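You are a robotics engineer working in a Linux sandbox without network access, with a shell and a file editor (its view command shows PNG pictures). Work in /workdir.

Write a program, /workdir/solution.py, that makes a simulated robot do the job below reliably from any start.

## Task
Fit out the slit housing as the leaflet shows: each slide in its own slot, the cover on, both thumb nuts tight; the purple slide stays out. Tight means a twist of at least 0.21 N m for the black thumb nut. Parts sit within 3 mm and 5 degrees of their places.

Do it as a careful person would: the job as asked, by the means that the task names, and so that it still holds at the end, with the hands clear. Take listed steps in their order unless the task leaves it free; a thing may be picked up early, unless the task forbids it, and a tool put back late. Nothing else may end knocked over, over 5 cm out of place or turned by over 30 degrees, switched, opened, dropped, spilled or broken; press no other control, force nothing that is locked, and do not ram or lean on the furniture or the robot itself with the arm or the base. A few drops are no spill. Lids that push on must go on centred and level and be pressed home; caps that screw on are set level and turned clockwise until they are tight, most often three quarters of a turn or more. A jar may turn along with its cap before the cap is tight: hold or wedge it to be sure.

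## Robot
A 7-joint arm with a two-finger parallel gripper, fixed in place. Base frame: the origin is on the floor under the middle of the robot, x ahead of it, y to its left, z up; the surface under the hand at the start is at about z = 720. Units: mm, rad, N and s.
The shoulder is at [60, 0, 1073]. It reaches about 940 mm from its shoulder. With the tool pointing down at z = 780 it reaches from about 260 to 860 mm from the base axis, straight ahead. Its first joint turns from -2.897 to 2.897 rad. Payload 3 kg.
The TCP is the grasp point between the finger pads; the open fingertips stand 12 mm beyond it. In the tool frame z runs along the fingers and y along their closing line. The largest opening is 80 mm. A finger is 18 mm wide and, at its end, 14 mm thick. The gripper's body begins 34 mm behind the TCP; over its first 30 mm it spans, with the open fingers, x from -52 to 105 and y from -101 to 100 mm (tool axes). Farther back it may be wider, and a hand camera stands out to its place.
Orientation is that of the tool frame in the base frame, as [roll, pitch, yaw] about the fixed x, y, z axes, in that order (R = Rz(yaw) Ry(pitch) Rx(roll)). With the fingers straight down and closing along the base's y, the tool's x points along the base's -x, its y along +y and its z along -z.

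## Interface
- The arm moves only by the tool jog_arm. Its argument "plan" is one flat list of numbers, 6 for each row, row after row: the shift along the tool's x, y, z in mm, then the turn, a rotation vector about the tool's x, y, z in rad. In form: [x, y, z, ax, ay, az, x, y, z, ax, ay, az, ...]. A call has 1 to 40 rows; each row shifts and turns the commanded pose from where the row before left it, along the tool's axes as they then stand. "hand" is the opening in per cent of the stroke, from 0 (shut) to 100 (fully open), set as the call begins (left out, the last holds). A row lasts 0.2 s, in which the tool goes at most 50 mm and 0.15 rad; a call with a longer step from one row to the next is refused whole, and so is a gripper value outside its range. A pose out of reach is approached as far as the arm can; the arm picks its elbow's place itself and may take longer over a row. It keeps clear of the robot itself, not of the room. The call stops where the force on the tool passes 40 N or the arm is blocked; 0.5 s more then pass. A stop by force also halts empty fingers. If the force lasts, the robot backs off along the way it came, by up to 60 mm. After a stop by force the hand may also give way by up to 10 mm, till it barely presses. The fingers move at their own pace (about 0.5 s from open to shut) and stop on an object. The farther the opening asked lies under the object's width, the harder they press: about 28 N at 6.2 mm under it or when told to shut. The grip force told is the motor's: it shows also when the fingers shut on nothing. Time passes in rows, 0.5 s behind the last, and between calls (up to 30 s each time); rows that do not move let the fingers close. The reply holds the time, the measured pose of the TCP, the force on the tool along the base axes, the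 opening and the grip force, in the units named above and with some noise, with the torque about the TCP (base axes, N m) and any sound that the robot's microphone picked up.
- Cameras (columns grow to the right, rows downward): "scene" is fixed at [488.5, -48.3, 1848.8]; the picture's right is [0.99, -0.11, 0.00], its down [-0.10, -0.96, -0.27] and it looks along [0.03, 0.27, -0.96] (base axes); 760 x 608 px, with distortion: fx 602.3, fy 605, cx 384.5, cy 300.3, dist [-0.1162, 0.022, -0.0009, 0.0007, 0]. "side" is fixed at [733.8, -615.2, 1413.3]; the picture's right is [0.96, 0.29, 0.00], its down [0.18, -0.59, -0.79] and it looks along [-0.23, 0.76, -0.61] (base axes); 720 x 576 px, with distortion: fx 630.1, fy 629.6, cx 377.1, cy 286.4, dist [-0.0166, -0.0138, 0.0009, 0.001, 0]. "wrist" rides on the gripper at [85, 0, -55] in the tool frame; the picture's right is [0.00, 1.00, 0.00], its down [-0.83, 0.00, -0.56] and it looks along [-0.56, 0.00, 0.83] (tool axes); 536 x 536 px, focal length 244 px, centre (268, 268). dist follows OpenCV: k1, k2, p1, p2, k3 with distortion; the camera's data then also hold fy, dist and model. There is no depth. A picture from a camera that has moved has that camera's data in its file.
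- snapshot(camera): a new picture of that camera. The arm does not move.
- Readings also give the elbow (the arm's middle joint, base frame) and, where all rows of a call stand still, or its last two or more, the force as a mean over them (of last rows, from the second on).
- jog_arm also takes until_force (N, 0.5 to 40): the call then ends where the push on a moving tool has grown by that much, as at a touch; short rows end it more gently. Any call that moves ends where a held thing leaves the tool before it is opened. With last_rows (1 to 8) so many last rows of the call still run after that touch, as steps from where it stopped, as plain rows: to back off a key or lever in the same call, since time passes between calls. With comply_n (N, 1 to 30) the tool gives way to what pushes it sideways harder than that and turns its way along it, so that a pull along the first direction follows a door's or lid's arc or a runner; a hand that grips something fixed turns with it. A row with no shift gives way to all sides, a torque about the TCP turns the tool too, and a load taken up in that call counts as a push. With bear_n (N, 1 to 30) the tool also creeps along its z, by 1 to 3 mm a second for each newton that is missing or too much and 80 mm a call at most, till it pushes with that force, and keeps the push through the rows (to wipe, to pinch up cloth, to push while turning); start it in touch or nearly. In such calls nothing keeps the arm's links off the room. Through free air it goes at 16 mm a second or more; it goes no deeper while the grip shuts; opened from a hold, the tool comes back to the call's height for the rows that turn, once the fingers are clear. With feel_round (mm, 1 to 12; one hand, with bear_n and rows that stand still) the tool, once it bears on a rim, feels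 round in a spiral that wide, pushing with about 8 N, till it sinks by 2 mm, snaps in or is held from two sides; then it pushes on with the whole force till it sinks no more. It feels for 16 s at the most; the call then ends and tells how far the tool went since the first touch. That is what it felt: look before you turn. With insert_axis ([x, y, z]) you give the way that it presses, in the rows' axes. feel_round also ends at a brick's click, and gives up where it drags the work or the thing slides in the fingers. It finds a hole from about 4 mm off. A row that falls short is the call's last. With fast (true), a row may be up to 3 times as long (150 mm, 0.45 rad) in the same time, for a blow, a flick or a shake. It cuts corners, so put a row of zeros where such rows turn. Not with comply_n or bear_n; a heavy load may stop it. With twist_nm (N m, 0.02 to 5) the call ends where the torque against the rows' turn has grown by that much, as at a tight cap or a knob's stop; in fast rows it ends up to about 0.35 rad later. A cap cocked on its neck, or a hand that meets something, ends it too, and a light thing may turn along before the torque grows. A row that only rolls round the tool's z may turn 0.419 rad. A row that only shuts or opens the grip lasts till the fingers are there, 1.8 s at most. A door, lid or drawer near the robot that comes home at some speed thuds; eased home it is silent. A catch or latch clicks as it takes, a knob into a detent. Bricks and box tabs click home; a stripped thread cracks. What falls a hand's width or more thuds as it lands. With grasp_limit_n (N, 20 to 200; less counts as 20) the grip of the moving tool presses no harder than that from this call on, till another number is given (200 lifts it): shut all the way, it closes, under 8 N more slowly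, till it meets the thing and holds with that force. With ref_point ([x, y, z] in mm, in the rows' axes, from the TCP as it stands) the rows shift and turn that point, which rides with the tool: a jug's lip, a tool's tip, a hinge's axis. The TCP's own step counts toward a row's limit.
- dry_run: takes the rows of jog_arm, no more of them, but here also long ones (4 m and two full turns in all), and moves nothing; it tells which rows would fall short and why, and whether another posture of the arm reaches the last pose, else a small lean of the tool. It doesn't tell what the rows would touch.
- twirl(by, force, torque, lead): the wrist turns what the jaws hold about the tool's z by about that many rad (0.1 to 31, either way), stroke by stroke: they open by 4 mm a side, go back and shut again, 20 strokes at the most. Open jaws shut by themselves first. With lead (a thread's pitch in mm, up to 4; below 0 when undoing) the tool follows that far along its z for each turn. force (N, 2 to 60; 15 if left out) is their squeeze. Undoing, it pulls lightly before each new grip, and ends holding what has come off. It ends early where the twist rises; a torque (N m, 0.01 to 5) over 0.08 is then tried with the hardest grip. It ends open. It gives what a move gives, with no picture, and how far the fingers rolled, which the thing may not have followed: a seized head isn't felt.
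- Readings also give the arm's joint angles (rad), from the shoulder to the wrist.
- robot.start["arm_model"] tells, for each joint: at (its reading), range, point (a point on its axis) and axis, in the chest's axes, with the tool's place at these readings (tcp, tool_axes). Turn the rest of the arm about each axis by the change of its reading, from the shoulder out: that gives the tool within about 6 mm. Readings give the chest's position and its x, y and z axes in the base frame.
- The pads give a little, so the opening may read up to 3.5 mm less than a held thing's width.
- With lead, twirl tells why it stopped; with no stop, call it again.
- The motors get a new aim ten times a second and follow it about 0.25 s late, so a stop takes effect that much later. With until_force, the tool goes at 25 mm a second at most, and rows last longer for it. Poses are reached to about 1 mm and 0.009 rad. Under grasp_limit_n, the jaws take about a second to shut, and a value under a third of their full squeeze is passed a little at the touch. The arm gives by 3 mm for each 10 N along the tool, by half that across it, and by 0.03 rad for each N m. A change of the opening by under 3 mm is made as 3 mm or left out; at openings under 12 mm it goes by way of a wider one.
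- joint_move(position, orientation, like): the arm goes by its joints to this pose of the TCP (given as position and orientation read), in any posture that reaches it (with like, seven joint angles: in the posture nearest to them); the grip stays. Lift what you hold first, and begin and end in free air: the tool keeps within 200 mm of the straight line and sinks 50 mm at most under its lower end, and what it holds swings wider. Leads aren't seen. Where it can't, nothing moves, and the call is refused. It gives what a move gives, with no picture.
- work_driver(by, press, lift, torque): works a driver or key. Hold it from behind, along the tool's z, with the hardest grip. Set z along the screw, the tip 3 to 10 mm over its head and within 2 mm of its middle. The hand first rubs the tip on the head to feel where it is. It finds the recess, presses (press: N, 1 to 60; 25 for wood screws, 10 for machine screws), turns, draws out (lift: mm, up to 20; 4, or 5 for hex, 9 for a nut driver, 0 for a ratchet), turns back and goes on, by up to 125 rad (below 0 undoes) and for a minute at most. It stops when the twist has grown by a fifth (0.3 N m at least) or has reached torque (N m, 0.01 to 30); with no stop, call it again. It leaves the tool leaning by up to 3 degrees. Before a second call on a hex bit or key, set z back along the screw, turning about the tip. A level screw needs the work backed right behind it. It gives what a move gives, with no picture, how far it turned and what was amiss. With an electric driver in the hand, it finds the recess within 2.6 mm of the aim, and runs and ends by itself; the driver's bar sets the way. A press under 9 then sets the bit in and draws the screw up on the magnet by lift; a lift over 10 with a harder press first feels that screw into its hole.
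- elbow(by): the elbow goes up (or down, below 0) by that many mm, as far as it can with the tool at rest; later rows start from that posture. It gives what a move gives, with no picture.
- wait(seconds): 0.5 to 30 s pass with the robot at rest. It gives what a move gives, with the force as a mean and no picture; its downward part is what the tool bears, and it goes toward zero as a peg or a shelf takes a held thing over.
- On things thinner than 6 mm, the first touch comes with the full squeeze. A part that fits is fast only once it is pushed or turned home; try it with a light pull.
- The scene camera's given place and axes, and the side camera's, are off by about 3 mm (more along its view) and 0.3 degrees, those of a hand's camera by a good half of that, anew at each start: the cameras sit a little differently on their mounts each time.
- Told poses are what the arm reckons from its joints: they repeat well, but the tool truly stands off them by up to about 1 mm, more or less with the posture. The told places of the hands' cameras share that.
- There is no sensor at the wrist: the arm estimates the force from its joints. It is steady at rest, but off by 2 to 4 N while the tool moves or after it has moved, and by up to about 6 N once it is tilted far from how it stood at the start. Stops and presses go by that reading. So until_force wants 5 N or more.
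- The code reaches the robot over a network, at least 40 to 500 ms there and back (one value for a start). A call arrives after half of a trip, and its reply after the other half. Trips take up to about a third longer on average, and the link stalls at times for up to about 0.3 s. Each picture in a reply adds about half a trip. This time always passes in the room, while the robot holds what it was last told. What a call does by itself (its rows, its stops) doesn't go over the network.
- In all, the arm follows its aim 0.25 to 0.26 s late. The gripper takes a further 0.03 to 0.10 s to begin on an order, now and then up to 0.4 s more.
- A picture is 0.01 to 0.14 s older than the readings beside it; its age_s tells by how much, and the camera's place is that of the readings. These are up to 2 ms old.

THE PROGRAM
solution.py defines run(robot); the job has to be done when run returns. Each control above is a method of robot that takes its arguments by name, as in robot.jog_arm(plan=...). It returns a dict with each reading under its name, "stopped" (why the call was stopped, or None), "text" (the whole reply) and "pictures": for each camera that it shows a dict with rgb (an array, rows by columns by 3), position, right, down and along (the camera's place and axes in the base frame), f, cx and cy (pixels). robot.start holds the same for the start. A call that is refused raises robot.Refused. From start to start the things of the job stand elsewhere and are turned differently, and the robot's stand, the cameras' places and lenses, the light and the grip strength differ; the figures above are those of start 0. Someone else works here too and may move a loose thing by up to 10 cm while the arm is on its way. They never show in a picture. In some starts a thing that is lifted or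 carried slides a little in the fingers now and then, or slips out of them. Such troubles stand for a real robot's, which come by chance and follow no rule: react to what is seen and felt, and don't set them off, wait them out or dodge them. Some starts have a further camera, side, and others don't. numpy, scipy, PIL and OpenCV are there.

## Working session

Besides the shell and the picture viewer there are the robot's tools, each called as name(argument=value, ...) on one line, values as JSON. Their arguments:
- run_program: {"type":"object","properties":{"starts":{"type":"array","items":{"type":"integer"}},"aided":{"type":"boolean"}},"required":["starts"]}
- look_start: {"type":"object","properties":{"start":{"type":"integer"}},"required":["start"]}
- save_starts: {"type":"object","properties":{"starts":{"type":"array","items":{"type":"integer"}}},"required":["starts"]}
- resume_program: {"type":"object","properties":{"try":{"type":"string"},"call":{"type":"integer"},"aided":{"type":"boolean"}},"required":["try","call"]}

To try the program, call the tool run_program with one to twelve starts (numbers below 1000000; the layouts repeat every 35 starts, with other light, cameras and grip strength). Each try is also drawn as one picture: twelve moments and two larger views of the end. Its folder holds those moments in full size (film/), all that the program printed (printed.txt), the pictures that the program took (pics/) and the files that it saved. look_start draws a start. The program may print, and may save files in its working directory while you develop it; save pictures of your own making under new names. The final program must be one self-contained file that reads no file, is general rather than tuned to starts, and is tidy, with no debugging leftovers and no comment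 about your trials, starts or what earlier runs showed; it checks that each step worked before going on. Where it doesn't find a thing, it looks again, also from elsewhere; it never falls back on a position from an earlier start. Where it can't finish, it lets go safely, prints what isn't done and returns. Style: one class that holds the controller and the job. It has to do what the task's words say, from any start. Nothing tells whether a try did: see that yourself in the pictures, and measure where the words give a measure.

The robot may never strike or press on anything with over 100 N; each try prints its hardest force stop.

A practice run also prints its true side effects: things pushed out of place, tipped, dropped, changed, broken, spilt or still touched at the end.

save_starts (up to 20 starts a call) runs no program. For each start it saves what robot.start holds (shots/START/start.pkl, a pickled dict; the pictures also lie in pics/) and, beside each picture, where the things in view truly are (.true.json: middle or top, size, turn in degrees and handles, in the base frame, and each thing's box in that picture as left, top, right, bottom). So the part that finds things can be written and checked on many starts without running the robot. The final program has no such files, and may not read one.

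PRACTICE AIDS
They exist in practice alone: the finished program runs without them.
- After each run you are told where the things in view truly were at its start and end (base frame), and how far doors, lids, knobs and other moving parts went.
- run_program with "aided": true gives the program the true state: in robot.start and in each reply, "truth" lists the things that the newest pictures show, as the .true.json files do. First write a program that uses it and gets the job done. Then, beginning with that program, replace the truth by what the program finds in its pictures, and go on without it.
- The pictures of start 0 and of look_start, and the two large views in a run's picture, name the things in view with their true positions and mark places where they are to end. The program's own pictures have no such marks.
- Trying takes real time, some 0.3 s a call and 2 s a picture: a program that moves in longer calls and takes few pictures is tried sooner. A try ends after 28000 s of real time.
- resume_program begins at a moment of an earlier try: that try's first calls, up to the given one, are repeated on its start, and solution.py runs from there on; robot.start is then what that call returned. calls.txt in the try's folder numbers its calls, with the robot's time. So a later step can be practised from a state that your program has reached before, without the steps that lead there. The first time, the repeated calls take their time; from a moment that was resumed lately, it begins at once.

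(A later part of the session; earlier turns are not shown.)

```bash
cd /workdir && cat src/60_hand.py src/70_job.py; cat t27.py
```

```text
    # ------------------------------------------------------------ taking and leaving parts

    def confirm(self, name):
        """Look at a part from over its grip; tells how far it lies from where it was thought to."""
        thing, view = self.things[name], self.snap()
        part, centre = MODELS[thing.kind], shift(*self.middle(name))
        round_part = part.outline and abs(thing.pose[2, 2]) > 0.9
        yaws = [0] if round_part else steps(3, 0.5) * DEG if name == "cover" else steps(12, 3) * DEG
        poses = centre @ spread(steps(10, 2), steps(10, 2), yaws=yaws) @ invert(centre) @ thing.pose
        pose, score = self.fit(thing.kind, thing.pose, [view], ON_TOP, [name])
        other, better = self.hunt(thing.kind, poses, [view], ON_TOP, [name])
        if better > score + 0.08:
            pose, score = other, better
        if score < (0.3 if thing.seen_close and self.colour_share(name, pose, [view]) > 0.15 else 0.5):
            thing.sure = False
            raise RuntimeError(f"the {name} is not where it was")
        if round_part:
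            pose[:3, :3] = thing.pose[:3, :3]
        before, thing.pose = thing.pose, pose
        return farthest_move(part.shape, before, pose)

    def reach_down(self, name, grip):
        """Bring the fingers down to a part; gives their planned pose, or None if the part lies too differently."""
        self.failed_grips.append(grip.at @ grip.tool)
        if self.width > grip.opening + 3:
            self.set_opening(grip.opening)
        self.travel(raised(grip.at @ grip.tool, LIFT), grip.joints)
        if abs(self.width - grip.opening) > 1:
            self.set_opening(grip.opening)
        thing = self.things[name]
        on_part = invert(thing.pose) @ grip.at @ grip.tool
        if self.confirm(name) > 3:
            self.failed_grips.pop()
            return None
        tool = thing.pose @ on_part
        thing.sure = False
        self.line(raised(tool, LIFT))
        if not self.trim(raised(tool, 12)) or self.feel(raised(self.aim, -12), 1.5) > 3:
            raise RuntimeError(f"the hand met something on its way down to the {name}")
        if self.reply["stopped"]:
            self.line(raised(self.aim, 1.2))
        return tool

    def shove(self, name, push):
        """Push a part along the bench with the shut fingers."""
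        if self.reach_down(name, push) is not None:
            left = self.feel(shift(*push.length * push.way) @ self.aim, 5.0, 9.0)
            self.feel(shift(*-5 * push.way) @ self.aim, 5.0, 9.0)
            self.things[name].pose = shift(*(push.length - left - 6) * push.way) @ self.things[name].pose
            self.rise()

    def pick(self, name, grip):
        """Take a part and lift it; False if the grip must be planned anew."""
        thing, tool = self.things[name], self.reach_down(name, grip)
        if tool is None:
            return False
        off = invert(self.pose) @ tool
        self.set_opening(0, grasp_limit_n=GRIP_FORCE)
        if not -3.5 < self.width - 2 * grip.half[1] < 2.5 + 20 * grip.slant:
            self.set_opening(grip.opening)
            raise RuntimeError(f"the fingers missed the {name}")
        self.held, self.release, self.pinch, self.slant = name, grip.opening, grip.pinch, grip.slant
        self.held_width = min(self.width, 2 * grip.half[1])
        self.in_hand = self.as_taken = shift(off[0, 3], 0, off[2, 3]) @ turn(rotvec(off)[1] * Y) @ invert(grip.tool)
        self.lift()
        view = self.snap()
        if grip.slant:  # the jaws may have squared the part up, or not
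            guesses = [blend(self.as_taken, invert(grip.at @ grip.tool) @ grip.lying, share) for share in (0, 0.5, 1)]
            fits = [self.fit(thing.kind, view.tool @ guess, [view], ASKEW, reaches=(6, 4, 3, 2, 2)) for guess in guesses]
            self.as_taken = invert(view.tool) @ max(fits, key=lambda fit: fit[1])[0]
        self.check_grip(view)
        self.failed_grips.pop()
        return True

    def lift(self):
        """Lift the part that was just gripped; where it meets something, bring it back and leave it."""
        way = [self.aim]
        for pose in self.way_up():
            if self.feel(pose, 5.0, 15.0) > 6:
                for back in reversed(way):
                    self.feel(back, 3.0)
                raise RuntimeError(f"the {self.put_down()} does not come free")
            way.append(pose)

    def check_grip(self, view):
        """Measure how the held part lies in the fingers: nearly as it was taken, unless it has plainly slipped."""
        kind, pads, taken = self.things[self.held].kind, view.tool @ shift(*self.pinch), view.tool @ self.as_taken
        options = {"frame": pads, "doubt": 30}

        def in_sight(pose):
            return len(self.seen_edges(view, kind, pose, self.obstacles(["bench"])))

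        def share(fit):
            return self.fit(kind, fit[0], [view], AS_TAKEN, reaches=(1.5,), frame=pads, doubt=0)[1]

        def merit(fit):
            slip = invert(pads) @ fit[0] @ invert(taken) @ pads
            return fit[1] - 0.006 * norm(slip[:3, 3]) - (0.7 if end_on(self.as_taken) else 0.1) * norm(rotvec(slip))

        if in_sight(taken) < 12:
            return
        best = self.fit(kind, taken, [view], AS_TAKEN, reaches=(3, 2, 2, 1.5), **options)
        if share(best) < 0.6:
            fits = [self.fit(kind, taken, [view], slack, **options) for slack in (SLID, SLIPPED)]
            for reach, step, swing, slack in ((3, 1, 0, SLID), (24, 2, 0, SLID), (2, 1, 60, SLIPPED), (24, 2, 48, SLIPPED)):
                slips = np.array([shift(x, 0, z) for x in steps(reach, step) for z in steps(reach, step)])[:, None]
                slips = (slips @ np.array([turn(angle * DEG * Y) for angle in steps(swing, 3)])).reshape(-1, 4, 4)
                fits.append(self.hunt(kind, pads @ slips @ invert(pads) @ taken, [view], slack, **options))
            other = max(fits, key=merit)
            if merit(other) > max(0.2, best[1] + 0.04) and share(other) > share(best) + 0.13:
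                best, self.as_taken = other, invert(view.tool) @ other[0]
        self.in_hand = invert(view.tool) @ best[0]

    def lay_down(self, targets=None):
        """Leave the held part on a free place, at one of the targets if they still will do."""
        name = self.held

        def can_reach(poses):
            found = self.best_placing(name, self.in_hand, self.release, poses, False, poses is targets)
            return found, found.cost if found else np.inf

        planned = (targets and can_reach(targets)[0]) or (self.layover(name, can_reach) or [None])[0]
        placing = planned or self.any_place()
        self.travel(raised(placing.target @ invert(self.in_hand), LIFT), placing.joints)
        self.check_grip(self.snap())
        self.feel(raised(self.aim, 10 - LIFT), 5.0)
        if not self.reply["stopped"]:
            self.feel(raised(self.aim, -12 if planned else -8), 1.0, 6.0)
        thing = self.things[self.put_down()]
        if planned and np.less(apart(thing.pose, placing.target), (6, 0.25)).all():
            thing.pose, thing.sure = placing.target, True
        self.rise()

    def any_place(self):
        """A way to bring the held part down to the bench as it hangs; a slide is canted, so that it falls flat."""
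        solids = self.fingers(self.release) + self.load() + HAND
        cant = turn(13 * DEG * np.cross(self.pose[:3, 1], Z) * (self.things[self.held].kind == "slide"))
        for spot, yaw in itertools.product(self.free_spots(self.held), (0, 45, -45, 90, -90, 135, -135, 180)):
            tool = flat(*spot, yaw * DEG) @ cant @ shift(*-self.pose[:3, 3]) @ self.pose
            tool = raised(tool, spot[2] + 1 - place(tool, corners(solids))[:, 2].min())
            if self.gaps([raised(tool, height) for height in (0, 25, 50, LIFT)], solids, ["bench"]).min() > 5:
                joints = self.posture([raised(tool, LIFT), tool], ["bench"])[0]
                if joints is not None:
                    return SimpleNamespace(target=tool @ self.in_hand, joints=joints)
        raise RuntimeError(f"there is no free place for the {self.held}")

    # ------------------------------------------------------------ fitting parts

    def housing_error(self, views):
        """The shift by which the housing stands off its known pose, as the arm reckons in this posture."""
        known = self.things["housing"].pose
        views = [altered(view, hand=np.concatenate([view.hand, carry(view.tool, self.load())])) for view in views]
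        pose, score = self.fit("housing", known, views, (1, 1, 0.7, 1e-4, 1e-4, 0.003), ["housing"], (3, 2, 2, 1.5))
        return pose @ invert(known) if score > 0.25 and apart(pose, known)[0] < 3.5 else np.eye(4)

    def insert(self, name, placing):
        """Lower the held part into its seat until it is caught there; where it meets a rim, try beside that place."""
        part, target = MODELS[self.things[name].kind], placing.target
        above = raised(target @ invert(self.in_hand), self.bench[2, 3] + CARRY - target[2, 3])
        self.travel(above, self.solve(above, [placing.joints], 14, 0.1)[0][0])
        view = self.snap()
        error = np.eye(4) if name == "cover" else self.housing_error([view])  # the cover hides the housing
        nudges, tried = list(part.nudges), self.in_hand
        for _ in part.nudges:
            self.check_grip(view)
            if apart(tried, self.in_hand)[0] > 1.5:
                nudges, tried = list(part.nudges), self.in_hand
            placing = self.placing(name, self.in_hand, self.release, target, True, lenient=True)
            if placing is None:
                raise RuntimeError(f"the {name} has shifted too far in the fingers")
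            tool = error @ target @ invert(self.in_hand)
            across, along = nudges.pop(0)
            tool = shift(*across * np.cross(tool[:3, 1], Z) + along * tool[:3, 1]) @ tool
            over = max(part.entry + 6, (self.pose - tool)[2, 3])
            if apart(self.aim, raised(tool, over))[0] > 1:
                self.feel(raised(tool, over), 8.0, 12.0)
            self.trim(raised(tool, part.entry + 4))
            self.feel(raised(self.aim, (placing.height or -1.5) - (self.pose - tool)[2, 3]), 1.2, 6.0)
            if (name not in NUTS or self.sinks()) and self.caught(name, error @ target):
                self.check_grip(self.snap())
                if self.caught(name, error @ target):
                    return
            if self.feel(raised(self.aim, part.entry + 12 - (self.pose - tool)[2, 3]), 5.0, 18.0) > 8:
                return  # it sticks in its seat
            self.aim, view = self.pose, self.snap()
        self.rise()
        self.lay_down()
        raise RuntimeError(f"the {name} does not go in")

    def sinks(self):
        """Feel round with the held nut on the stud's end; tells whether it sank onto the stud."""
        down = [float(v) for v in -self.pose[2, :3]]
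        self.note(self.robot.jog_arm(plan=[0.0] * 12, bear_n=8, feel_round=4, insert_axis=down))
        return "sank" in (self.reply["stopped"] or "")

    def caught(self, name, target):
        """Whether the held part is far enough into its seat to be let go."""
        part, pose = MODELS[self.things[name].kind], invert(target) @ self.pose @ self.in_hand
        feet = place(pose, [(x, 0, 0) for x in (STUDS if name == "cover" else [0])])
        return feet[:, 2].max() < part.caught and norm(pose[:2, 3]) < 9 and pose[2, 2] > np.cos(14 * DEG)

    def tighten(self, name, height):
        """Run a nut down the stud on which it sits at this height; tells whether it came tight."""
        seats = self.seats(name)
        placing = self.best_placing(name, invert(NUT_GRIP), NUT_OPENING, seats, True, lenient=True)
        if placing is None:
            raise RuntimeError(f"there is no room to turn the {name}")
        self.set_opening(NUT_OPENING, grasp_limit_n=NUT_FORCE)
        self.travel(raised(placing.target @ NUT_GRIP, LIFT), placing.joints)
        centre = (self.housing_error([self.snap()]) @ seats[0] @ NUT_GRIP)[:3, 3]
        left, signs = 2 * np.pi * (height + 1) / PITCH, 0
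        for _ in range(9):
            self.round_nut(centre)
            self.note(self.robot.twirl(by=float(np.clip(left, 4, 31)), force=15, torque=TWIST, lead=PITCH))
            self.aim = self.pose
            rolled, twisted = self.reply["fingers rolled"], "twist" in (self.reply["stopped"] or "")
            left -= rolled
            if twisted or left < 1:  # the twist reads roughly, so one sign of a tight nut is not enough
                signs += self.resists(centre) + (twisted and rolled < 0.3) + int(left < -4)
            if signs >= 2:
                break
        self.set_opening(NUT_OPENING)
        self.rise()
        return signs >= 2

    def round_nut(self, centre):
        """Set the open fingers upright round a nut, with room in the wrist to turn it."""
        if self.width < NUT_OPENING - 5:
            self.set_opening(NUT_OPENING)
        back = max(0, self.joints[6] + 1 - self.high[6])
        if not self.trim(flat(*centre, yaw_of(self.pose) + np.pi + back) @ DOWN, 4.0):
            raise RuntimeError("the fingers met something beside the nut")

    def resists(self, centre):
        """Whether the nut stops a slow turn by its twist; if so, it is turned on until the pads slip."""
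        self.round_nut(centre)
        self.line(self.aim @ turn(0.1 * Z), 2.0)
        self.set_opening(0)
        if self.width < 20 or not self.line(self.aim @ turn(0.4 * Z), 1.0, twist_nm=TWIST):
            return False
        self.line(self.aim @ turn(0.25 * Z), 2.0)
        return True

    def height_over_seat(self, name, views):
        """How far over its seat a part stands, or None if it does not stand straight in it."""
        kind, seat = self.things[name].kind, self.housing_error(views) @ self.seats(name)[0]
        slack, frame = (0.5, 0.5, 5, 1e-3, 0.03, 1e-3), seat @ shift(0, 0, 34)
        tilts = {"cover": steps(9, 1.5), "nut": [0]}.get(kind, steps(24, 3))
        poses = np.array([frame @ turn(tilt * DEG * Y) @ shift(0, 0, height - 34) for height in range(0, 35, 2) for tilt in tilts])
        pose, score = self.fit(kind, seat, views, slack, [name], frame=frame)
        other, better = self.hunt(kind, poses, views, slack, [name], 6, frame=frame)
        if better > score + 0.08:
            pose, score = other, better
        off_colour = kind == "slide" and self.colour_share(name, pose, views) < 0.3
        if score < (0.4 if kind in ("cover", "nut") else 0.45 + 0.1 * off_colour) or pose[2, 2] < np.cos(7 * DEG):
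            return None
        self.things[name].pose = pose
        return place(invert(seat) @ pose, [(x, 0, 0) for x in (STUDS if name == "cover" else [0])])[:, 2].max()

    def press(self, name):
        """Push a part that has stuck in its seat home with the shut fingers."""
        self.set_opening(0)
        pose = self.things[name].pose
        tops = [(x, 0, 6) for x in (-108, 108)] if name == "cover" else [(0, 0, LENGTH)]
        for top in sorted(place(pose, tops), key=lambda point: -point[2]):
            tool = flat(*top + TIP * Z, yaw_of(self.bench) + np.pi / 2) @ DOWN
            self.travel(raised(tool, 30))
            self.feel(raised(tool, -30), 1.5, 18.0)
            self.feel(raised(tool, 30), 6.0, 18.0)

    def sits(self, name):
        """Check that a part is home; press it there if it has stuck, or tighten it if it is a nut."""
        kind = self.things[name].kind
        x, span = place(invert(self.bench), self.seats(name)[0][:3, 3])[0], 75 if name == "cover" else 35
        fast = kind != "nut"
        for tries_left in (3, 2, 1, 0):
            height = self.height_over_seat(name, self.look_from([(x + side, -115, 200, 0.5) for side in (-span, span)], 0))
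            if height is not None and height < 2.2 and fast:
                self.put(name, kind, self.seats(name)[0])
                return True
            if height is None or not tries_left:
                break
            if kind == "nut":
                fast = self.tighten(name, height)
            else:
                self.press(name)
        self.things[name].sure = False
        return False

    # ------------------------------------------------------------ the job

    def take(self, name, straight=True, depth=2):
        """Pick a part up for its seat, else for a layover; push it clear, or pick up what is in its way.

        Gives the layover's poses, if one is planned.
        """
        for _ in range(5):
            self.seek(name)
            pose, targets = self.things[name].pose, None
            grips = self.grips(name, pose)
            best, cost = self.plan(name, grips, enough=2)
            if cost > 3 and name != "cover" or best is None:
                slanted, price = self.plan(name, self.grips(name, pose, SLANTS), most=cost - 0.5)
                if slanted:
                    best, grips, cost = slanted, [slanted], price + 2 * slanted.slant
                if cost > 3 and (push := self.push_for(name, cost)):
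                    self.shove(name, push)
                    continue
            if best is None:
                return self.take(self.blocker(name, depth), False, depth - 1)
            grip = self.plan(name, grips, self.seats(name))[0] if straight and not best.slant else None
            if grip is None:
                grip, targets = (self.layover(name, lambda poses: self.plan(name, grips, poses, False, enough=2))
                                 or (best, None))
            if self.pick(name, grip):
                return targets
        self.things[name].sure = False
        raise RuntimeError(f"the pictures do not agree on where the {name} is")

    def blocker(self, name, depth):
        """A loose part that has to go before this one can be taken."""
        near = sorted((other for other in self.places if other in self.things and other not in (name, *self.done)),
                      key=lambda other: norm(self.middle(other) - self.middle(name)))[:3]
        for group in [[other] for other in near] + [near] if depth else []:
            if self.plan(name, self.grips(name, self.things[name].pose), leave_out=group, enough=1)[0]:
                return group[0]
        self.things[name].sure = False
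        raise RuntimeError(f"there is no room to take the {name}")

    def shut_in(self):
        """The parts that can be taken now, but no longer once those before them are in the housing."""
        def free(name):
            return self.plan(name, self.grips(name, self.things[name].pose), enough=1)[0] is not None

        poses = {name: self.things[name].pose for name in self.places if name in self.things}
        later = []
        for name in poses:
            later += [] if free(name) else [name]
            self.things[name].pose = self.seats(name)[0]
        for name, pose in poses.items():
            self.things[name].pose = pose
        return [name for name in later if free(name)]

    def set_aside(self, name):
        targets = None if self.held else self.take(name, False)
        moved = self.held
        self.lay_down(targets)
        return moved == name

    def install(self, name):
        """Bring a part a step nearer to its seat; True once it is home."""
        targets = None
        if not self.held:
            self.seek(name)
            off = place(invert(self.seats(name)[0]), self.middle(name)) - MODELS[self.things[name].kind].coloured
            if norm(off[:2]) < 5 and -5 < off[2] < 25 and self.sits(name):
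                return True
            targets = self.take(name)
        ready = self.held == name and not self.slant
        placing = ready and self.best_placing(name, self.in_hand, self.release, self.seats(name), True, lenient=True)
        if not placing:
            self.lay_down(targets)
            return False
        self.insert(name, placing)
        self.put_down()
        self.rise()
        return self.sits(name)

    def persist(self, step, *arguments, tries=16):
        """Repeat a step through its setbacks until it tells that it is done."""
        for _ in range(tries):
            try:
                if self.things:
                    self.rise()
                if step(*arguments):
                    return True
            except Exception as setback:  # whatever went wrong, the hand must not be left in the work
                print(f"Setback: {setback}.")
                self.aim = self.pose
        return False

    def prepare(self):
        self.survey()
        self.read_leaflet()
        for twins in (CASSETTES, NUTS):  # each goes to the end that is nearer to it
            if all(name in self.things for name in twins):
                order = sorted(twins, key=lambda name: self.middle(name) @ self.things["housing"].pose[:3, 0])
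                self.things.update(dict(zip(twins, [self.things[name] for name in order])))
        return True

    def make_room(self):
        for name in self.shut_in():
            self.persist(self.set_aside, name, tries=3)
        return True

    def withdraw(self):
        """Leave what is held, and take the hand away from the work."""
        if self.held:
            self.lay_down()
        return bool(self.look_from([(0, -120, 330, 0.5)], 0))

    def work(self):
        if not self.persist(self.prepare, tries=3):
            print("Nothing is done: the bench could not be made out.")
            return
        self.persist(self.make_room, tries=1)
        for name in self.places:
            if not self.persist(self.install, name):
                break
            self.done.append(name)
        self.persist(self.withdraw, tries=3)
        left = [name for name in self.places if name not in self.done]
        print("Not done: " + ", ".join(left) + "." if left else "The slit housing is fitted out.")


def run(robot):
    SlitHousingJob(robot).work()
from off import *
import time,sys
for n in map(int,sys.argv[1:]):
    j=world(n); o=[]
    for name in j.places:
        if name not in j.things: continue
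        P=j.things[name].pose; best,cost=j.plan(name,j.grips(name,P),enough=2)
        if cost>3 and name!='cover' or best is None:
            s,price=j.plan(name,j.grips(name,P,SLANTS),most=cost-.5); c=price+2*s.slant if s else cost; t=time.time()
            p=j.push_for(name,c) if c>3 else None
            o.append(f"{name}{place(invert(j.bench),j.middle(name))[:2].round()} sq{cost:.1f} sl{price:.1f}/{s.slant/DEG if s else 0:.0f}"+(f" PUSH{p.way@j.bench[:3,:2]}{p.length:.0f} L{lean_of(p.at)/DEG:.0f} c{p.cost:.1f}" if p else ' nopush'*int(c>3))+f' {time.time()-t:.0f}s')
        j.things[name].pose=j.seats(name)[0]
    if o: print(n,'; '.join(o),flush=True)
```

```bash
cd /workdir && sed -n 88,132p src/10_models.py; sed -n 1,5p src/20_arm.py; cat off.py; cat s.py; cat dev_log.py
```

```text
                     + [p for x in POCKETS for p in opening_edges(x, 11.6, 20.65, TOP, (1.25, 1.25))]),
    "leaflet": model([box(-211, 211, -1, 301, -6, 1, BOARD), box(-211, 211, 0, 195, 0, 4), box(-150, 150, 120, 195, 0, 200)],
                     [p for u0, v0, u1, v1 in PRINT
                      for p in edge(*place(BOARD, [(u0, v0, 0), (u1, v1, 0)]), BOARD[:3, 2], step=14)]),
    "bench": model([box(-800, 800, -200, 900, -60, 0)]),
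    "unknown": model([box(-700, 700, -170, 900, -40, 80), box(-260, 290, 0, 320, -100, 0, shift(0, 45, -6) @ BOARD)]),
}

# Shares of red, green and blue, their tolerance, and the least and most brightness against the bench.
COLOURS = {
    "red": (0.62, 0.19, 0.19, 0.12, 0.45, 3), "green": (0.20, 0.50, 0.30, 0.10, 0.45, 3),
    "blue": (0.16, 0.27, 0.57, 0.12, 0.45, 3), "purple": (0.32, 0.23, 0.45, 0.08, 0.45, 3),
    "yellow": (0.49, 0.40, 0.11, 0.10, 1.15, 3), "white": (0.325, 0.33, 0.345, 0.05, 1.35, 3),
    "brass": (0.48, 0.38, 0.14, 0.12, 0.3, 3), "black": (0.32, 0.32, 0.36, 0.15, 0, 0.3),
}
SLIDES = ("red", "green", "blue", "yellow", "white")
CASSETTES, NUTS = ("first cassette", "second cassette"), ("first nut", "second nut")
PARTS = {"red": ("slide", "red"), "green": ("slide", "green"), "blue": ("slide", "blue"), "purple": ("slide", "purple"),
         "first nut": ("nut", "black"), "second nut": ("nut", "black"), "yellow": ("slide", "yellow"),
         "first cassette": ("cassette", "brass"), "second cassette": ("cassette", "brass"), "white": ("slide", "white")}
BENCH_AREA = (-540, 570, -165, 290)  # in the housing's frame: x from, x to, y from, y to

# How far a fit may shift and turn a thing.
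ON_TOP = (10, 10, 0.01, 1e-4, 1e-4, 0.2)
FREE = (8, 8, 8, 0.2, 0.2, 0.2)
AS_TAKEN = (0.45, 0.25, 0.45, 0.006, 0.004, 0.006)
ASKEW = (0.5, 0.5, 0.5, 0.02, 0.02, 0.02)
SLID = (1.5, 0.25, 1.5, 0.006, 0.004, 0.006)
SLIPPED = (0.8, 0.25, 0.8, 0.006, 0.05, 0.006)

SLANTS = [slant for slant in itertools.product(range(-36, 37, 12), range(-24, 25, 8)) if any(slant)]
CLUTTER = box(-900, 900, -900, 900, 0, 45)  # the hand stays over this on its ways, whatever is known to lie there
LIFT = 72.0  # this far over a grip, the fingers are clear of all that stands on the bench
CARRY = 90.0  # a part comes to the housing with its foot at this height
GRIP_FORCE = 32.0
NUT_GRIP, NUT_OPENING = shift(0, 0, 25) @ DOWN, 42.0  # the tool over a nut's seat, to turn it
NUT_FORCE = 28.0  # with this grip the pads slip on a nut at about 0.4 N m
TWIST = 0.27  # asked of a nut, which is tight from 0.21 N m on
PITCH = 1.25  # of the studs' thread

# The camera's places for a survey, looking straight down: x, y, height and half turns, in the housing's frame.
SURVEY = [(-390, 120, 270, 0), (-330, -20, 290, 0), (-190, 30, 300, 0), (-50, 10, 290, 0), (100, 10, 290, 0),
          (330, 10, 300, 1), (190, 10, 300, 1), (50, 10, 290, 1), (-100, 10, 290, 1)]
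SECOND_SURVEY = [(-230, -70, 260, 1), (-400, 10, 260, 1), (-450, 170, 260, 0), (-340, 190, 280, 0), (-260, 70, 280, 0),
                 (-110, -60, 250, 0), (20, 40, 280, 0), (150, -60, 250, 0), (290, -50, 260, 1), (410, 70, 260, 1)]


class SlitHousingJob:
    """The robot's controller and the job."""

import pickle,glob,json,numpy as np,cv2,importlib
from core import *
from mont import mont
from tr import truth
np.set_printoptions(precision=2,suppress=True,linewidth=170)
class Fake:
    def __init__(s,n): s.start=pickle.load(open(f'shots/{n}/start.pkl','rb'))
def job(run):
    n=int(run.split('start')[1]); d=pickle.load(open(f'runs/{run}/log.pkl','rb'))
    j=SlitHousingJob(Fake(n%35)); j.bench=d['H']; V=[]
    for e in d['log']:
        j.pose=e['pose']; j.width=e['width']; v=j.view_of(e['pic'],True); v.tag=e['tag']; V.append(v)
    return j,V,truth(n%35)
def tpose(t):
    R=turn(t['yaw']*DEG*Z)@turn(t['tilt']*DEG*Y); return shift(*t['centre'])@R@shift(0,0,-t['size'][2]/2)
def overlay(j,v,items,centre=None,r=40,k=6,screens=None):
    if centre is None: x0=y0=0; im=v.image
    else:
        u=j.project(v,np.array([centre]))[0]; x0,y0=int(u[0])-r,int(u[1])-r
        im=cv2.copyMakeBorder(v.image,600,600,600,600,0)[y0+600:y0+600+2*r,x0+600:x0+600+2*r]
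    im=cv2.resize(np.clip(im,0,255).astype(np.uint8)[...,::-1],None,fx=k,fy=k,interpolation=cv2.INTER_CUBIC)
    for kind,pose in items:
        if not len(MODELS[kind].edges): continue
        e=j.seen_edges(v,kind,pose,np.zeros((0,4,4)))
        for u in j.project(v,place(pose,e[:,0])): cv2.circle(im,(int((u[0]-x0+.5)*k),int((u[1]-y0+.5)*k)),1 if k>2 else 0,(255,0,255),-1)
    return im
def relog(run):
    n=int(run.split('start')[1]); d=pickle.load(open(f'runs/{run}/log.pkl','rb'))
    j=SlitHousingJob(Fake(n%35)); j.bench=d['H']; V=[]
    for e in d['log']:
        j.pose=e['pose']; j.width=e['width']; j.mount=e['mount']; v=j.view_of(e['pic'],True); v.tag=e['tag']; v.truth=e['truth']; V.append(v)
    return j,V
def ortho(j,v,F,xr,yr,res,grid=5,gain=1):
    xs=np.arange(xr[0],xr[1],res); ys=np.arange(yr[1],yr[0],-res)
    P=place(F,np.stack([*np.meshgrid(xs,ys),np.zeros((len(ys),len(xs)))],-1))
    im=np.clip(j.sample(v.image,j.project(v,P))*gain,0,255).astype(np.uint8)[...,::-1].copy()
    if grid:
        for x in np.arange(np.ceil(xr[0]/grid)*grid,xr[1],grid):
            u=int(round((x-xr[0])/res)); im[::6,min(u,im.shape[1]-1)]=(0,255,255); cv2.putText(im,'%g'%x,(u,10),0,.35,(0,255,255))
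        for y in np.arange(np.ceil(yr[0]/grid)*grid,yr[1],grid):
            u=int(round((yr[1]-y)/res)); im[min(u,im.shape[0]-1),::6]=(0,255,255); cv2.putText(im,'%g'%y,(0,u),0,.35,(0,255,255))
    return im
def known(r):
    run=sorted(glob.glob(f'runs/009_start{r}')+glob.glob(f'runs/01[5-6]_start{r}'))[-1][5:]
    j,V,T=job(run); j.things,j.bench,j.mount=pickle.load(open(f'v/things{r}.pkl','rb'))
    for v in V: j.balance(v)
    return j,V,T
def loadall(f):
    out=[]; f=open(f,'rb')
    while True:
        try: out.append(pickle.load(f))
        except EOFError: return out
def rundir(r):
    return sorted(glob.glob(f'runs/{r}' if '_' in str(r) else f'runs/*_start{r}'))[-1]
def picture(d,k):
    f=sorted(glob.glob(d+'/pics/*_wrist.png'),key=lambda f:int(f.split('/')[-1].split('_')[0]))[1:][k]; p=json.load(open(f[:-3]+'json')); p['rgb']=cv2.imread(f)[...,::-1].copy(); return p
def restore(r,call=None,marks=False,views=0):
    """job in the state of the last snapshot (or mark) at or before this call; and that view"""
    d=rundir(r); n=int(d.split('start')[1]); j=SlitHousingJob(Fake(n%35)); S=loadall(d+'/states.pkl')
    def view(k):
        j.__dict__.update(pickle.loads(pickle.dumps(S[k]['state']))); v=j.view_of(picture(d,k),True); v.tag=S[k]['tag']; v.call=S[k]['call']; return v
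    V=[view(k) for k in range(len(S)) if 'survey' in S[k]['tag']] if marks else []
    ks=[k for k in range(len(S)) if call is None or S[k]['call']<=call]
    W=[view(k) for k in ks[-max(1,views):]]
    if marks: j.__dict__.update([m for m in loadall(d+'/marks.pkl') if call is None or m['call']<=call][-1]['state'])
    j.views=V
    for v in V: j.balance(v)
    return j,(W if views else W[-1])
def world(n):
    """job whose things stand at the true places of layout n (the housing from the scene picture)"""
    import os
    j=SlitHousingJob(Fake(n)); T=truth(n); f=f'v/bench{n}.pkl'
    if not os.path.exists(f):
        v=j.view_of(j.robot.start['pictures']['scene'],False); j.bench=j.spot_housing(v)[0]
        H=j.hunt('housing',j.bench@spread(steps(15,3),steps(15,3),yaws=steps(3,1)*DEG),[v],ON_TOP,tries=6)[0]
        b=[t for t in T if t['name']=='slide block']
        if b:
            B=tpose(b[0]); B=B@turn(np.pi*Z*(B[:3,0]@H[:3,0]<0)); H=B@shift((invert(B)@H)[0,3],0,0); H[2,3]=720
        pickle.dump(H,open(f,'wb'))
    j.bench=H=pickle.load(open(f,'rb')); j.put('bench','bench',H); j.put('housing','housing',H)
    j.put('leaflet','leaflet',H@shift(30,97,0)); j.put('block','block',H@shift(-305,0,0))
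    for t in T:
        w=t['name'].split(); P=tpose(t)
        if t['name']=='leaflet':
            L=flat(*t['centre'][:2],720,t['yaw']*DEG); j.put('leaflet','leaflet',L@shift(0,-97,0))
        elif t['name']=='slide block': j.put('block','block',P)
        elif t['name']=='slotted cover': j.put('cover','cover',P); j.put('rest','rest',raised(P,-14))
        elif w[-1] in('nut','cassette'): j.put(('second ' if 'first '+w[-1] in j.things else 'first ')+w[-1],w[-1],P)
        elif w[-1]=='slide': j.put(w[0],'slide',P)
    j.places={"first cassette": (POCKETS[0], 0, 16), "second cassette": (POCKETS[1], 0, 16),
              **{name: (x, 0, 16) for name, x in zip(('yellow','green','red','blue','white'), SLOTS)}, "cover": (0, 0, TOP),
              "first nut": (STUDS[0], 0, TOP + 6), "second nut": (STUDS[1], 0, TOP + 6)}
    j.bare=lambda p:(lambda q:(q[...,0]>-500)&(q[...,0]<540)&(q[...,1]>-135)&(q[...,1]<255))(place(invert(H),p))
    return j
# compact summary of runs
import sys,glob,re
for a in sys.argv[1:]:
  for d in sorted(glob.glob(f'runs/{a}*'),key=lambda d:(d[:8],int(d.split('start')[1]))):
    L=open(d+'/dev.txt').read().split('\n'); o=[]; tries=0; seen=False
    for l in L:
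        m=re.match(r'\[(\d+)\]\s+(.*)',l)
        if not m:
            if 'Error' in l: o.append(l)
            continue
        c,t=m.groups(); w=t.split()
        if w[0]=='order': seen=True
        if w[0]=='leaflet' and abs(float(w[2].split(',')[1])-97)>4: o.append('leaflet'+w[2]+w[3])
        if w[0]=='find' and (float(w[2])<.46): o.append(f'find:{w[1]}={w[2]}@{c}')
        if w[0]=='PICK': o.append(f'{w[1]}:{w[3]}'+('' if w[5]=='lean0' else 'L'+w[5][4:])+('' if w[-1]=='slant0' or 'slant' not in t else 'S'+w[-1][5:]))
        if w[0]=='INSERT': tries=0; o.append('>'+('' if w[2]=='lean0' else 'e' if w[3] in('cam+0.8','cam+0.7') else 'f'))
        if w[0]=='caught' and w[1]=='False': o.append('x')
        if w[0]=='SITS' and not (w[1][1:]=='nut' and w[3]!='None' and 5.5<float(w[3])<8.5) and (w[3]=='None' or abs(float(w[3]))>1.3 or float(w[2][-4:])<.55): o.append(f'SITS{w[2]},{w[3]}@{c}')
        if w[0]=='sinks' and w[1]=='False': o.append('nosink')
        if w[0]=='laid': o.append('v' if 'True' in t else 'v?')
        if w[0] in('SETBACK','SHOVED','BLOCKER','PRESSED','REFUSED','SOUND'): o.append(f'[{c} {t.replace("SETBACK ","").replace("the ","")[:48]}]')
        if w[0]=='shut' and w[2]!='[]': o.append(t)
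        if w[0]=='layover' and int(w[-1][:-1])>20: o.append('slow'+w[-1])
        if w[0]=='twirl': o.append('t%.0f'%float(w[2])+('' if w[6]=='None' else 's' if 'rose' in t else '['+' '.join(w[6:12])+']'))
        if w[0]=='resists': o.append('R' if w[1]=='True' else 'r')
        if w[0]=='tight' and w[1]=='False': o.append('LOOSE')
        if w[0]=='END': o.append(t)
    t=' '.join(o).replace(' >','>').replace(' x','x').replace(' v','v').replace(' slipped out of fingers',' SLIP').replace("SOUND ['heard: ",'').replace("']",''); print(d[5:],t if len(t)<900 else t[:800]+' ... '+t[-60:])


# ---- development logging ----
import pickle, time, copy, traceback, inspect
np.set_printoptions(precision=1, suppress=True, linewidth=200)
_f = open('dev.txt', 'w'); _S = []; _J = SlitHousingJob; _calls = [0]; _fits = []
def say(*a):
    print(f'[{_calls[0]}]', *a, file=_f, flush=True)
def short(n): return n[0] + n.split()[-1][:3] if ' ' in n else n[:4]
def inH(j, P):
    Q = invert(j.bench) @ P
    return f"({Q[0,3]:.1f},{Q[1,3]:.1f},{Q[2,3]:.1f})"
def delta(D):
    r = rotvec(D) / DEG
    return f"({D[0,3]:.1f},{D[1,3]:.1f},{D[2,3]:.1f}|{r[0]:.1f},{r[1]:.1f},{r[2]:.1f})"
class Counted:
    def __init__(s, r): s._r = r
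    def __getattr__(s, k):
        v = getattr(s._r, k)
        if k in ('start', 'Refused'): return v
        def call(**kw):
            _calls[0] += 1
            try: r = v(**kw)
            except s._r.Refused as e: say('REFUSED', k, e); raise
            if k == 'twirl': say('  twirl', round(kw['by'], 1), r['fingers rolled'], r['strokes'], r['position'][2], r['width'], r['stopped'])
            elif r.get('stopped'): say('  stop', inspect.stack()[2].function, inspect.stack()[3].function, r['stopped'].replace('stopped in row', 'r').replace('the force on the tool changed by as much as was asked', 'touch').split(';')[0][:60], r['position'][2], r['wrist_torque'][2])
            truthful(r)
            snd = [l for l in r.get('text', '').split('\n') if 'sound' in l or 'heard' in l]
            if snd: say('  SOUND', snd)
            return r
        return call
_job = []; _true = {}
def true_pose(j, r, name, guess):
    c = [t for t in r.get('truth') or [] if name.split()[-1] in t['name'] and 'rest' not in t['name']]
    if not c: return None
    t = min(c, key=lambda t: norm(guess[:3, 3] - t['centre']))
    P = [shift(*t['centre']) @ turn((t['yaw'] + a) * DEG * Z) @ turn(t['tilt'] * DEG * Y) @ turn(b * Z) @ shift(0, 0, -t['size'][2] / 2) for a in (0, 180) for b in (0, np.pi)]
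    return min(P, key=lambda p: apart(p, guess)[1])
def truthful(r):
    j = _job[0] if _job else None
    if j and 'truth' in r: _true['r'] = r
def foot_error(j):
    P = true_pose(j, _true.get('r', {}), j.held, j.pose @ j.in_hand)
    return '' if P is None else 'ERR ' + delta(invert(P) @ j.pose @ j.in_hand)
def wrap(name, after):
    old = getattr(_J, name)
    def new(j, *a, **k):
        pre = SimpleNamespace(in_hand=j.in_hand, t=time.process_time(), nfit=len(_fits), things={n: t.pose for n, t in j.things.items()})
        r = old(j, *a, **k); after(j, pre, r, *a, **k); return r
    setattr(_J, name, new)
def state(j):
    return copy.deepcopy({k: v for k, v in j.__dict__.items() if k not in ('robot', 'views', 'postures', 'reply')})
def on_snap(j, pre, v):
    _S.append(dict(call=_calls[0], tag='/'.join(f.function for f in inspect.stack()[2:8] if f.function != 'new'), state=state(j), truth=_true.get('r', {}).get('truth')))
    v.call = _calls[0]
    with open('states.pkl', 'ab') as f: pickle.dump(_S[-1], f)
def scores(pre): return f"{_fits[pre.nfit]:.2f}/{max(_fits[pre.nfit:]):.2f}" if len(_fits) > pre.nfit else '-'
wrap('snap', on_snap)
wrap('fit', lambda j, pre, r, *a, **k: _fits.append(r[1]))
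wrap('find_part', lambda j, pre, r, n, *a: say(' find', short(n), f'{r[1]:.2f}', '' if r[0] is None else inH(j, r[0]) + f' t{np.degrees(np.arccos(r[0][2,2].clip(-1,1))):.0f}'))
wrap('find_level', lambda j, pre, r, n, *a: say(' find', n, f'{r[1]:.2f}', inH(j, r[0]), f'{yaw_of(invert(j.bench) @ r[0]) / DEG:.0f}'))
wrap('find_tilted', lambda j, pre, r, n, *a: say(' tilted', n, f'{r[1]:.2f}', inH(j, r[0])))
wrap('find_leaflet', lambda j, pre, r, *a: say(' leaflet', f'{r[1]:.2f}', inH(j, r[0]), f'{yaw_of(invert(j.bench) @ r[0]) / DEG:.0f}'))
wrap('find_housing', lambda j, pre, r, *a: say(' housing', f'{r[1]:.2f}', delta(j.mount)))
wrap('printed_order', lambda j, pre, r, *a: say(' order', r))
wrap('confirm', lambda j, pre, r, n: say(' confirm', short(n), scores(pre), f'moved {r:.1f}', (j.things[n].pose - pre.things[n])[:3, 3]))
wrap('check_grip', lambda j, pre, r, v: say('  grip', scores(pre), delta(j.in_hand @ invert(pre.in_hand)), foot_error(j)))
wrap('housing_error', lambda j, pre, r, v: say('  housing', scores(pre), delta(invert(j.bench) @ r @ j.bench)))
wrap('caught', lambda j, pre, r, n, t: say('  caught', r, delta(invert(t) @ j.pose @ j.in_hand)))
wrap('height_over_seat', lambda j, pre, r, n, v: say(' SITS', short(n), f'{_fits[pre.nfit+1]:.2f}/{max(_fits[pre.nfit+1:]):.2f}', None if r is None else round(r, 1)))
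wrap('tighten', lambda j, pre, r, *a: say('  tight', r))
wrap('resists', lambda j, pre, r, *a: say('  resists', r, j.reply['wrist_torque'][2]))
wrap('shut_in', lambda j, pre, r: say('shut in', r, f'{time.process_time() - pre.t:.0f}s'))
wrap('blocker', lambda j, pre, r, *a: say(' BLOCKER', a[0], r))
wrap('layover', lambda j, pre, r, n, *a: say(' layover', short(n), r and inH(j, r[1][0]), f'{time.process_time() - pre.t:.0f}s'))
wrap('lay_down', lambda j, pre, r, *a: say(' laid down', {short(n): (inH(j, t.pose), t.sure) for n, t in j.things.items() if n in pre.things and norm(t.pose - pre.things[n]).max() > 0}))
wrap('press', lambda j, pre, r, n: say(' PRESSED', n))
wrap('look_round', lambda j, pre, r, s: say(' looked round', inH(j, shift(*s))))
_pick, _insert, _persist = _J.pick, _J.insert, _J.persist
def pick(j, n, g):
    T = g.at @ g.tool
    say('PICK', short(n), inH(j, T), f'w{2*g.half[1]:.0f} o{g.opening:.0f} lean{lean_of(T)/DEG:.0f} cost{g.cost:.1f}', f'slant{g.slant/DEG:.0f}'); return _pick(j, n, g)
def insert(j, n, p):
    T = p.target @ invert(j.in_hand)
    say('INSERT', short(n), f'lean{lean_of(T)/DEG:.0f} cam{T[2,0]:+.1f} h{p.height:.0f} cost{p.cost:.1f}'); return _insert(j, n, p)
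def persist(j, step, *a, **k):
    def logged(*a):
        with open('marks.pkl', 'ab') as f: pickle.dump(dict(call=_calls[0], step=step.__name__, args=a, state=state(j)), f)
        try: return step(*a)
        except (RuntimeError, j.robot.Refused) as e: say('SETBACK', e); raise
        except Exception as e: say('SETBACK BUG', repr(e)); say(traceback.format_exc()); raise
    return _persist(j, logged, *a, **k)
_J.pick, _J.insert, _J.persist = pick, insert, persist
def run(robot):
    j = _J(Counted(robot)); _job.append(j)
    try: j.work()
    except Exception: say(traceback.format_exc()); raise
    finally: say('END', len(j.done), f'cpu {time.process_time():.0f}s clock {j.reply["clock"]:.0f}s')
wrap('sinks', lambda j, pre, r: say('  sinks', r, j.reply.get('the tool went since the first touch'), j.reply['ft_force']))
wrap('shove', lambda j, pre, r, n, p: say('SHOVED', short(n), inH(j, p.at), p.way @ j.bench[:3, :2], f'{p.length:.0f} lean{lean_of(p.at)/DEG:.0f}'))
```

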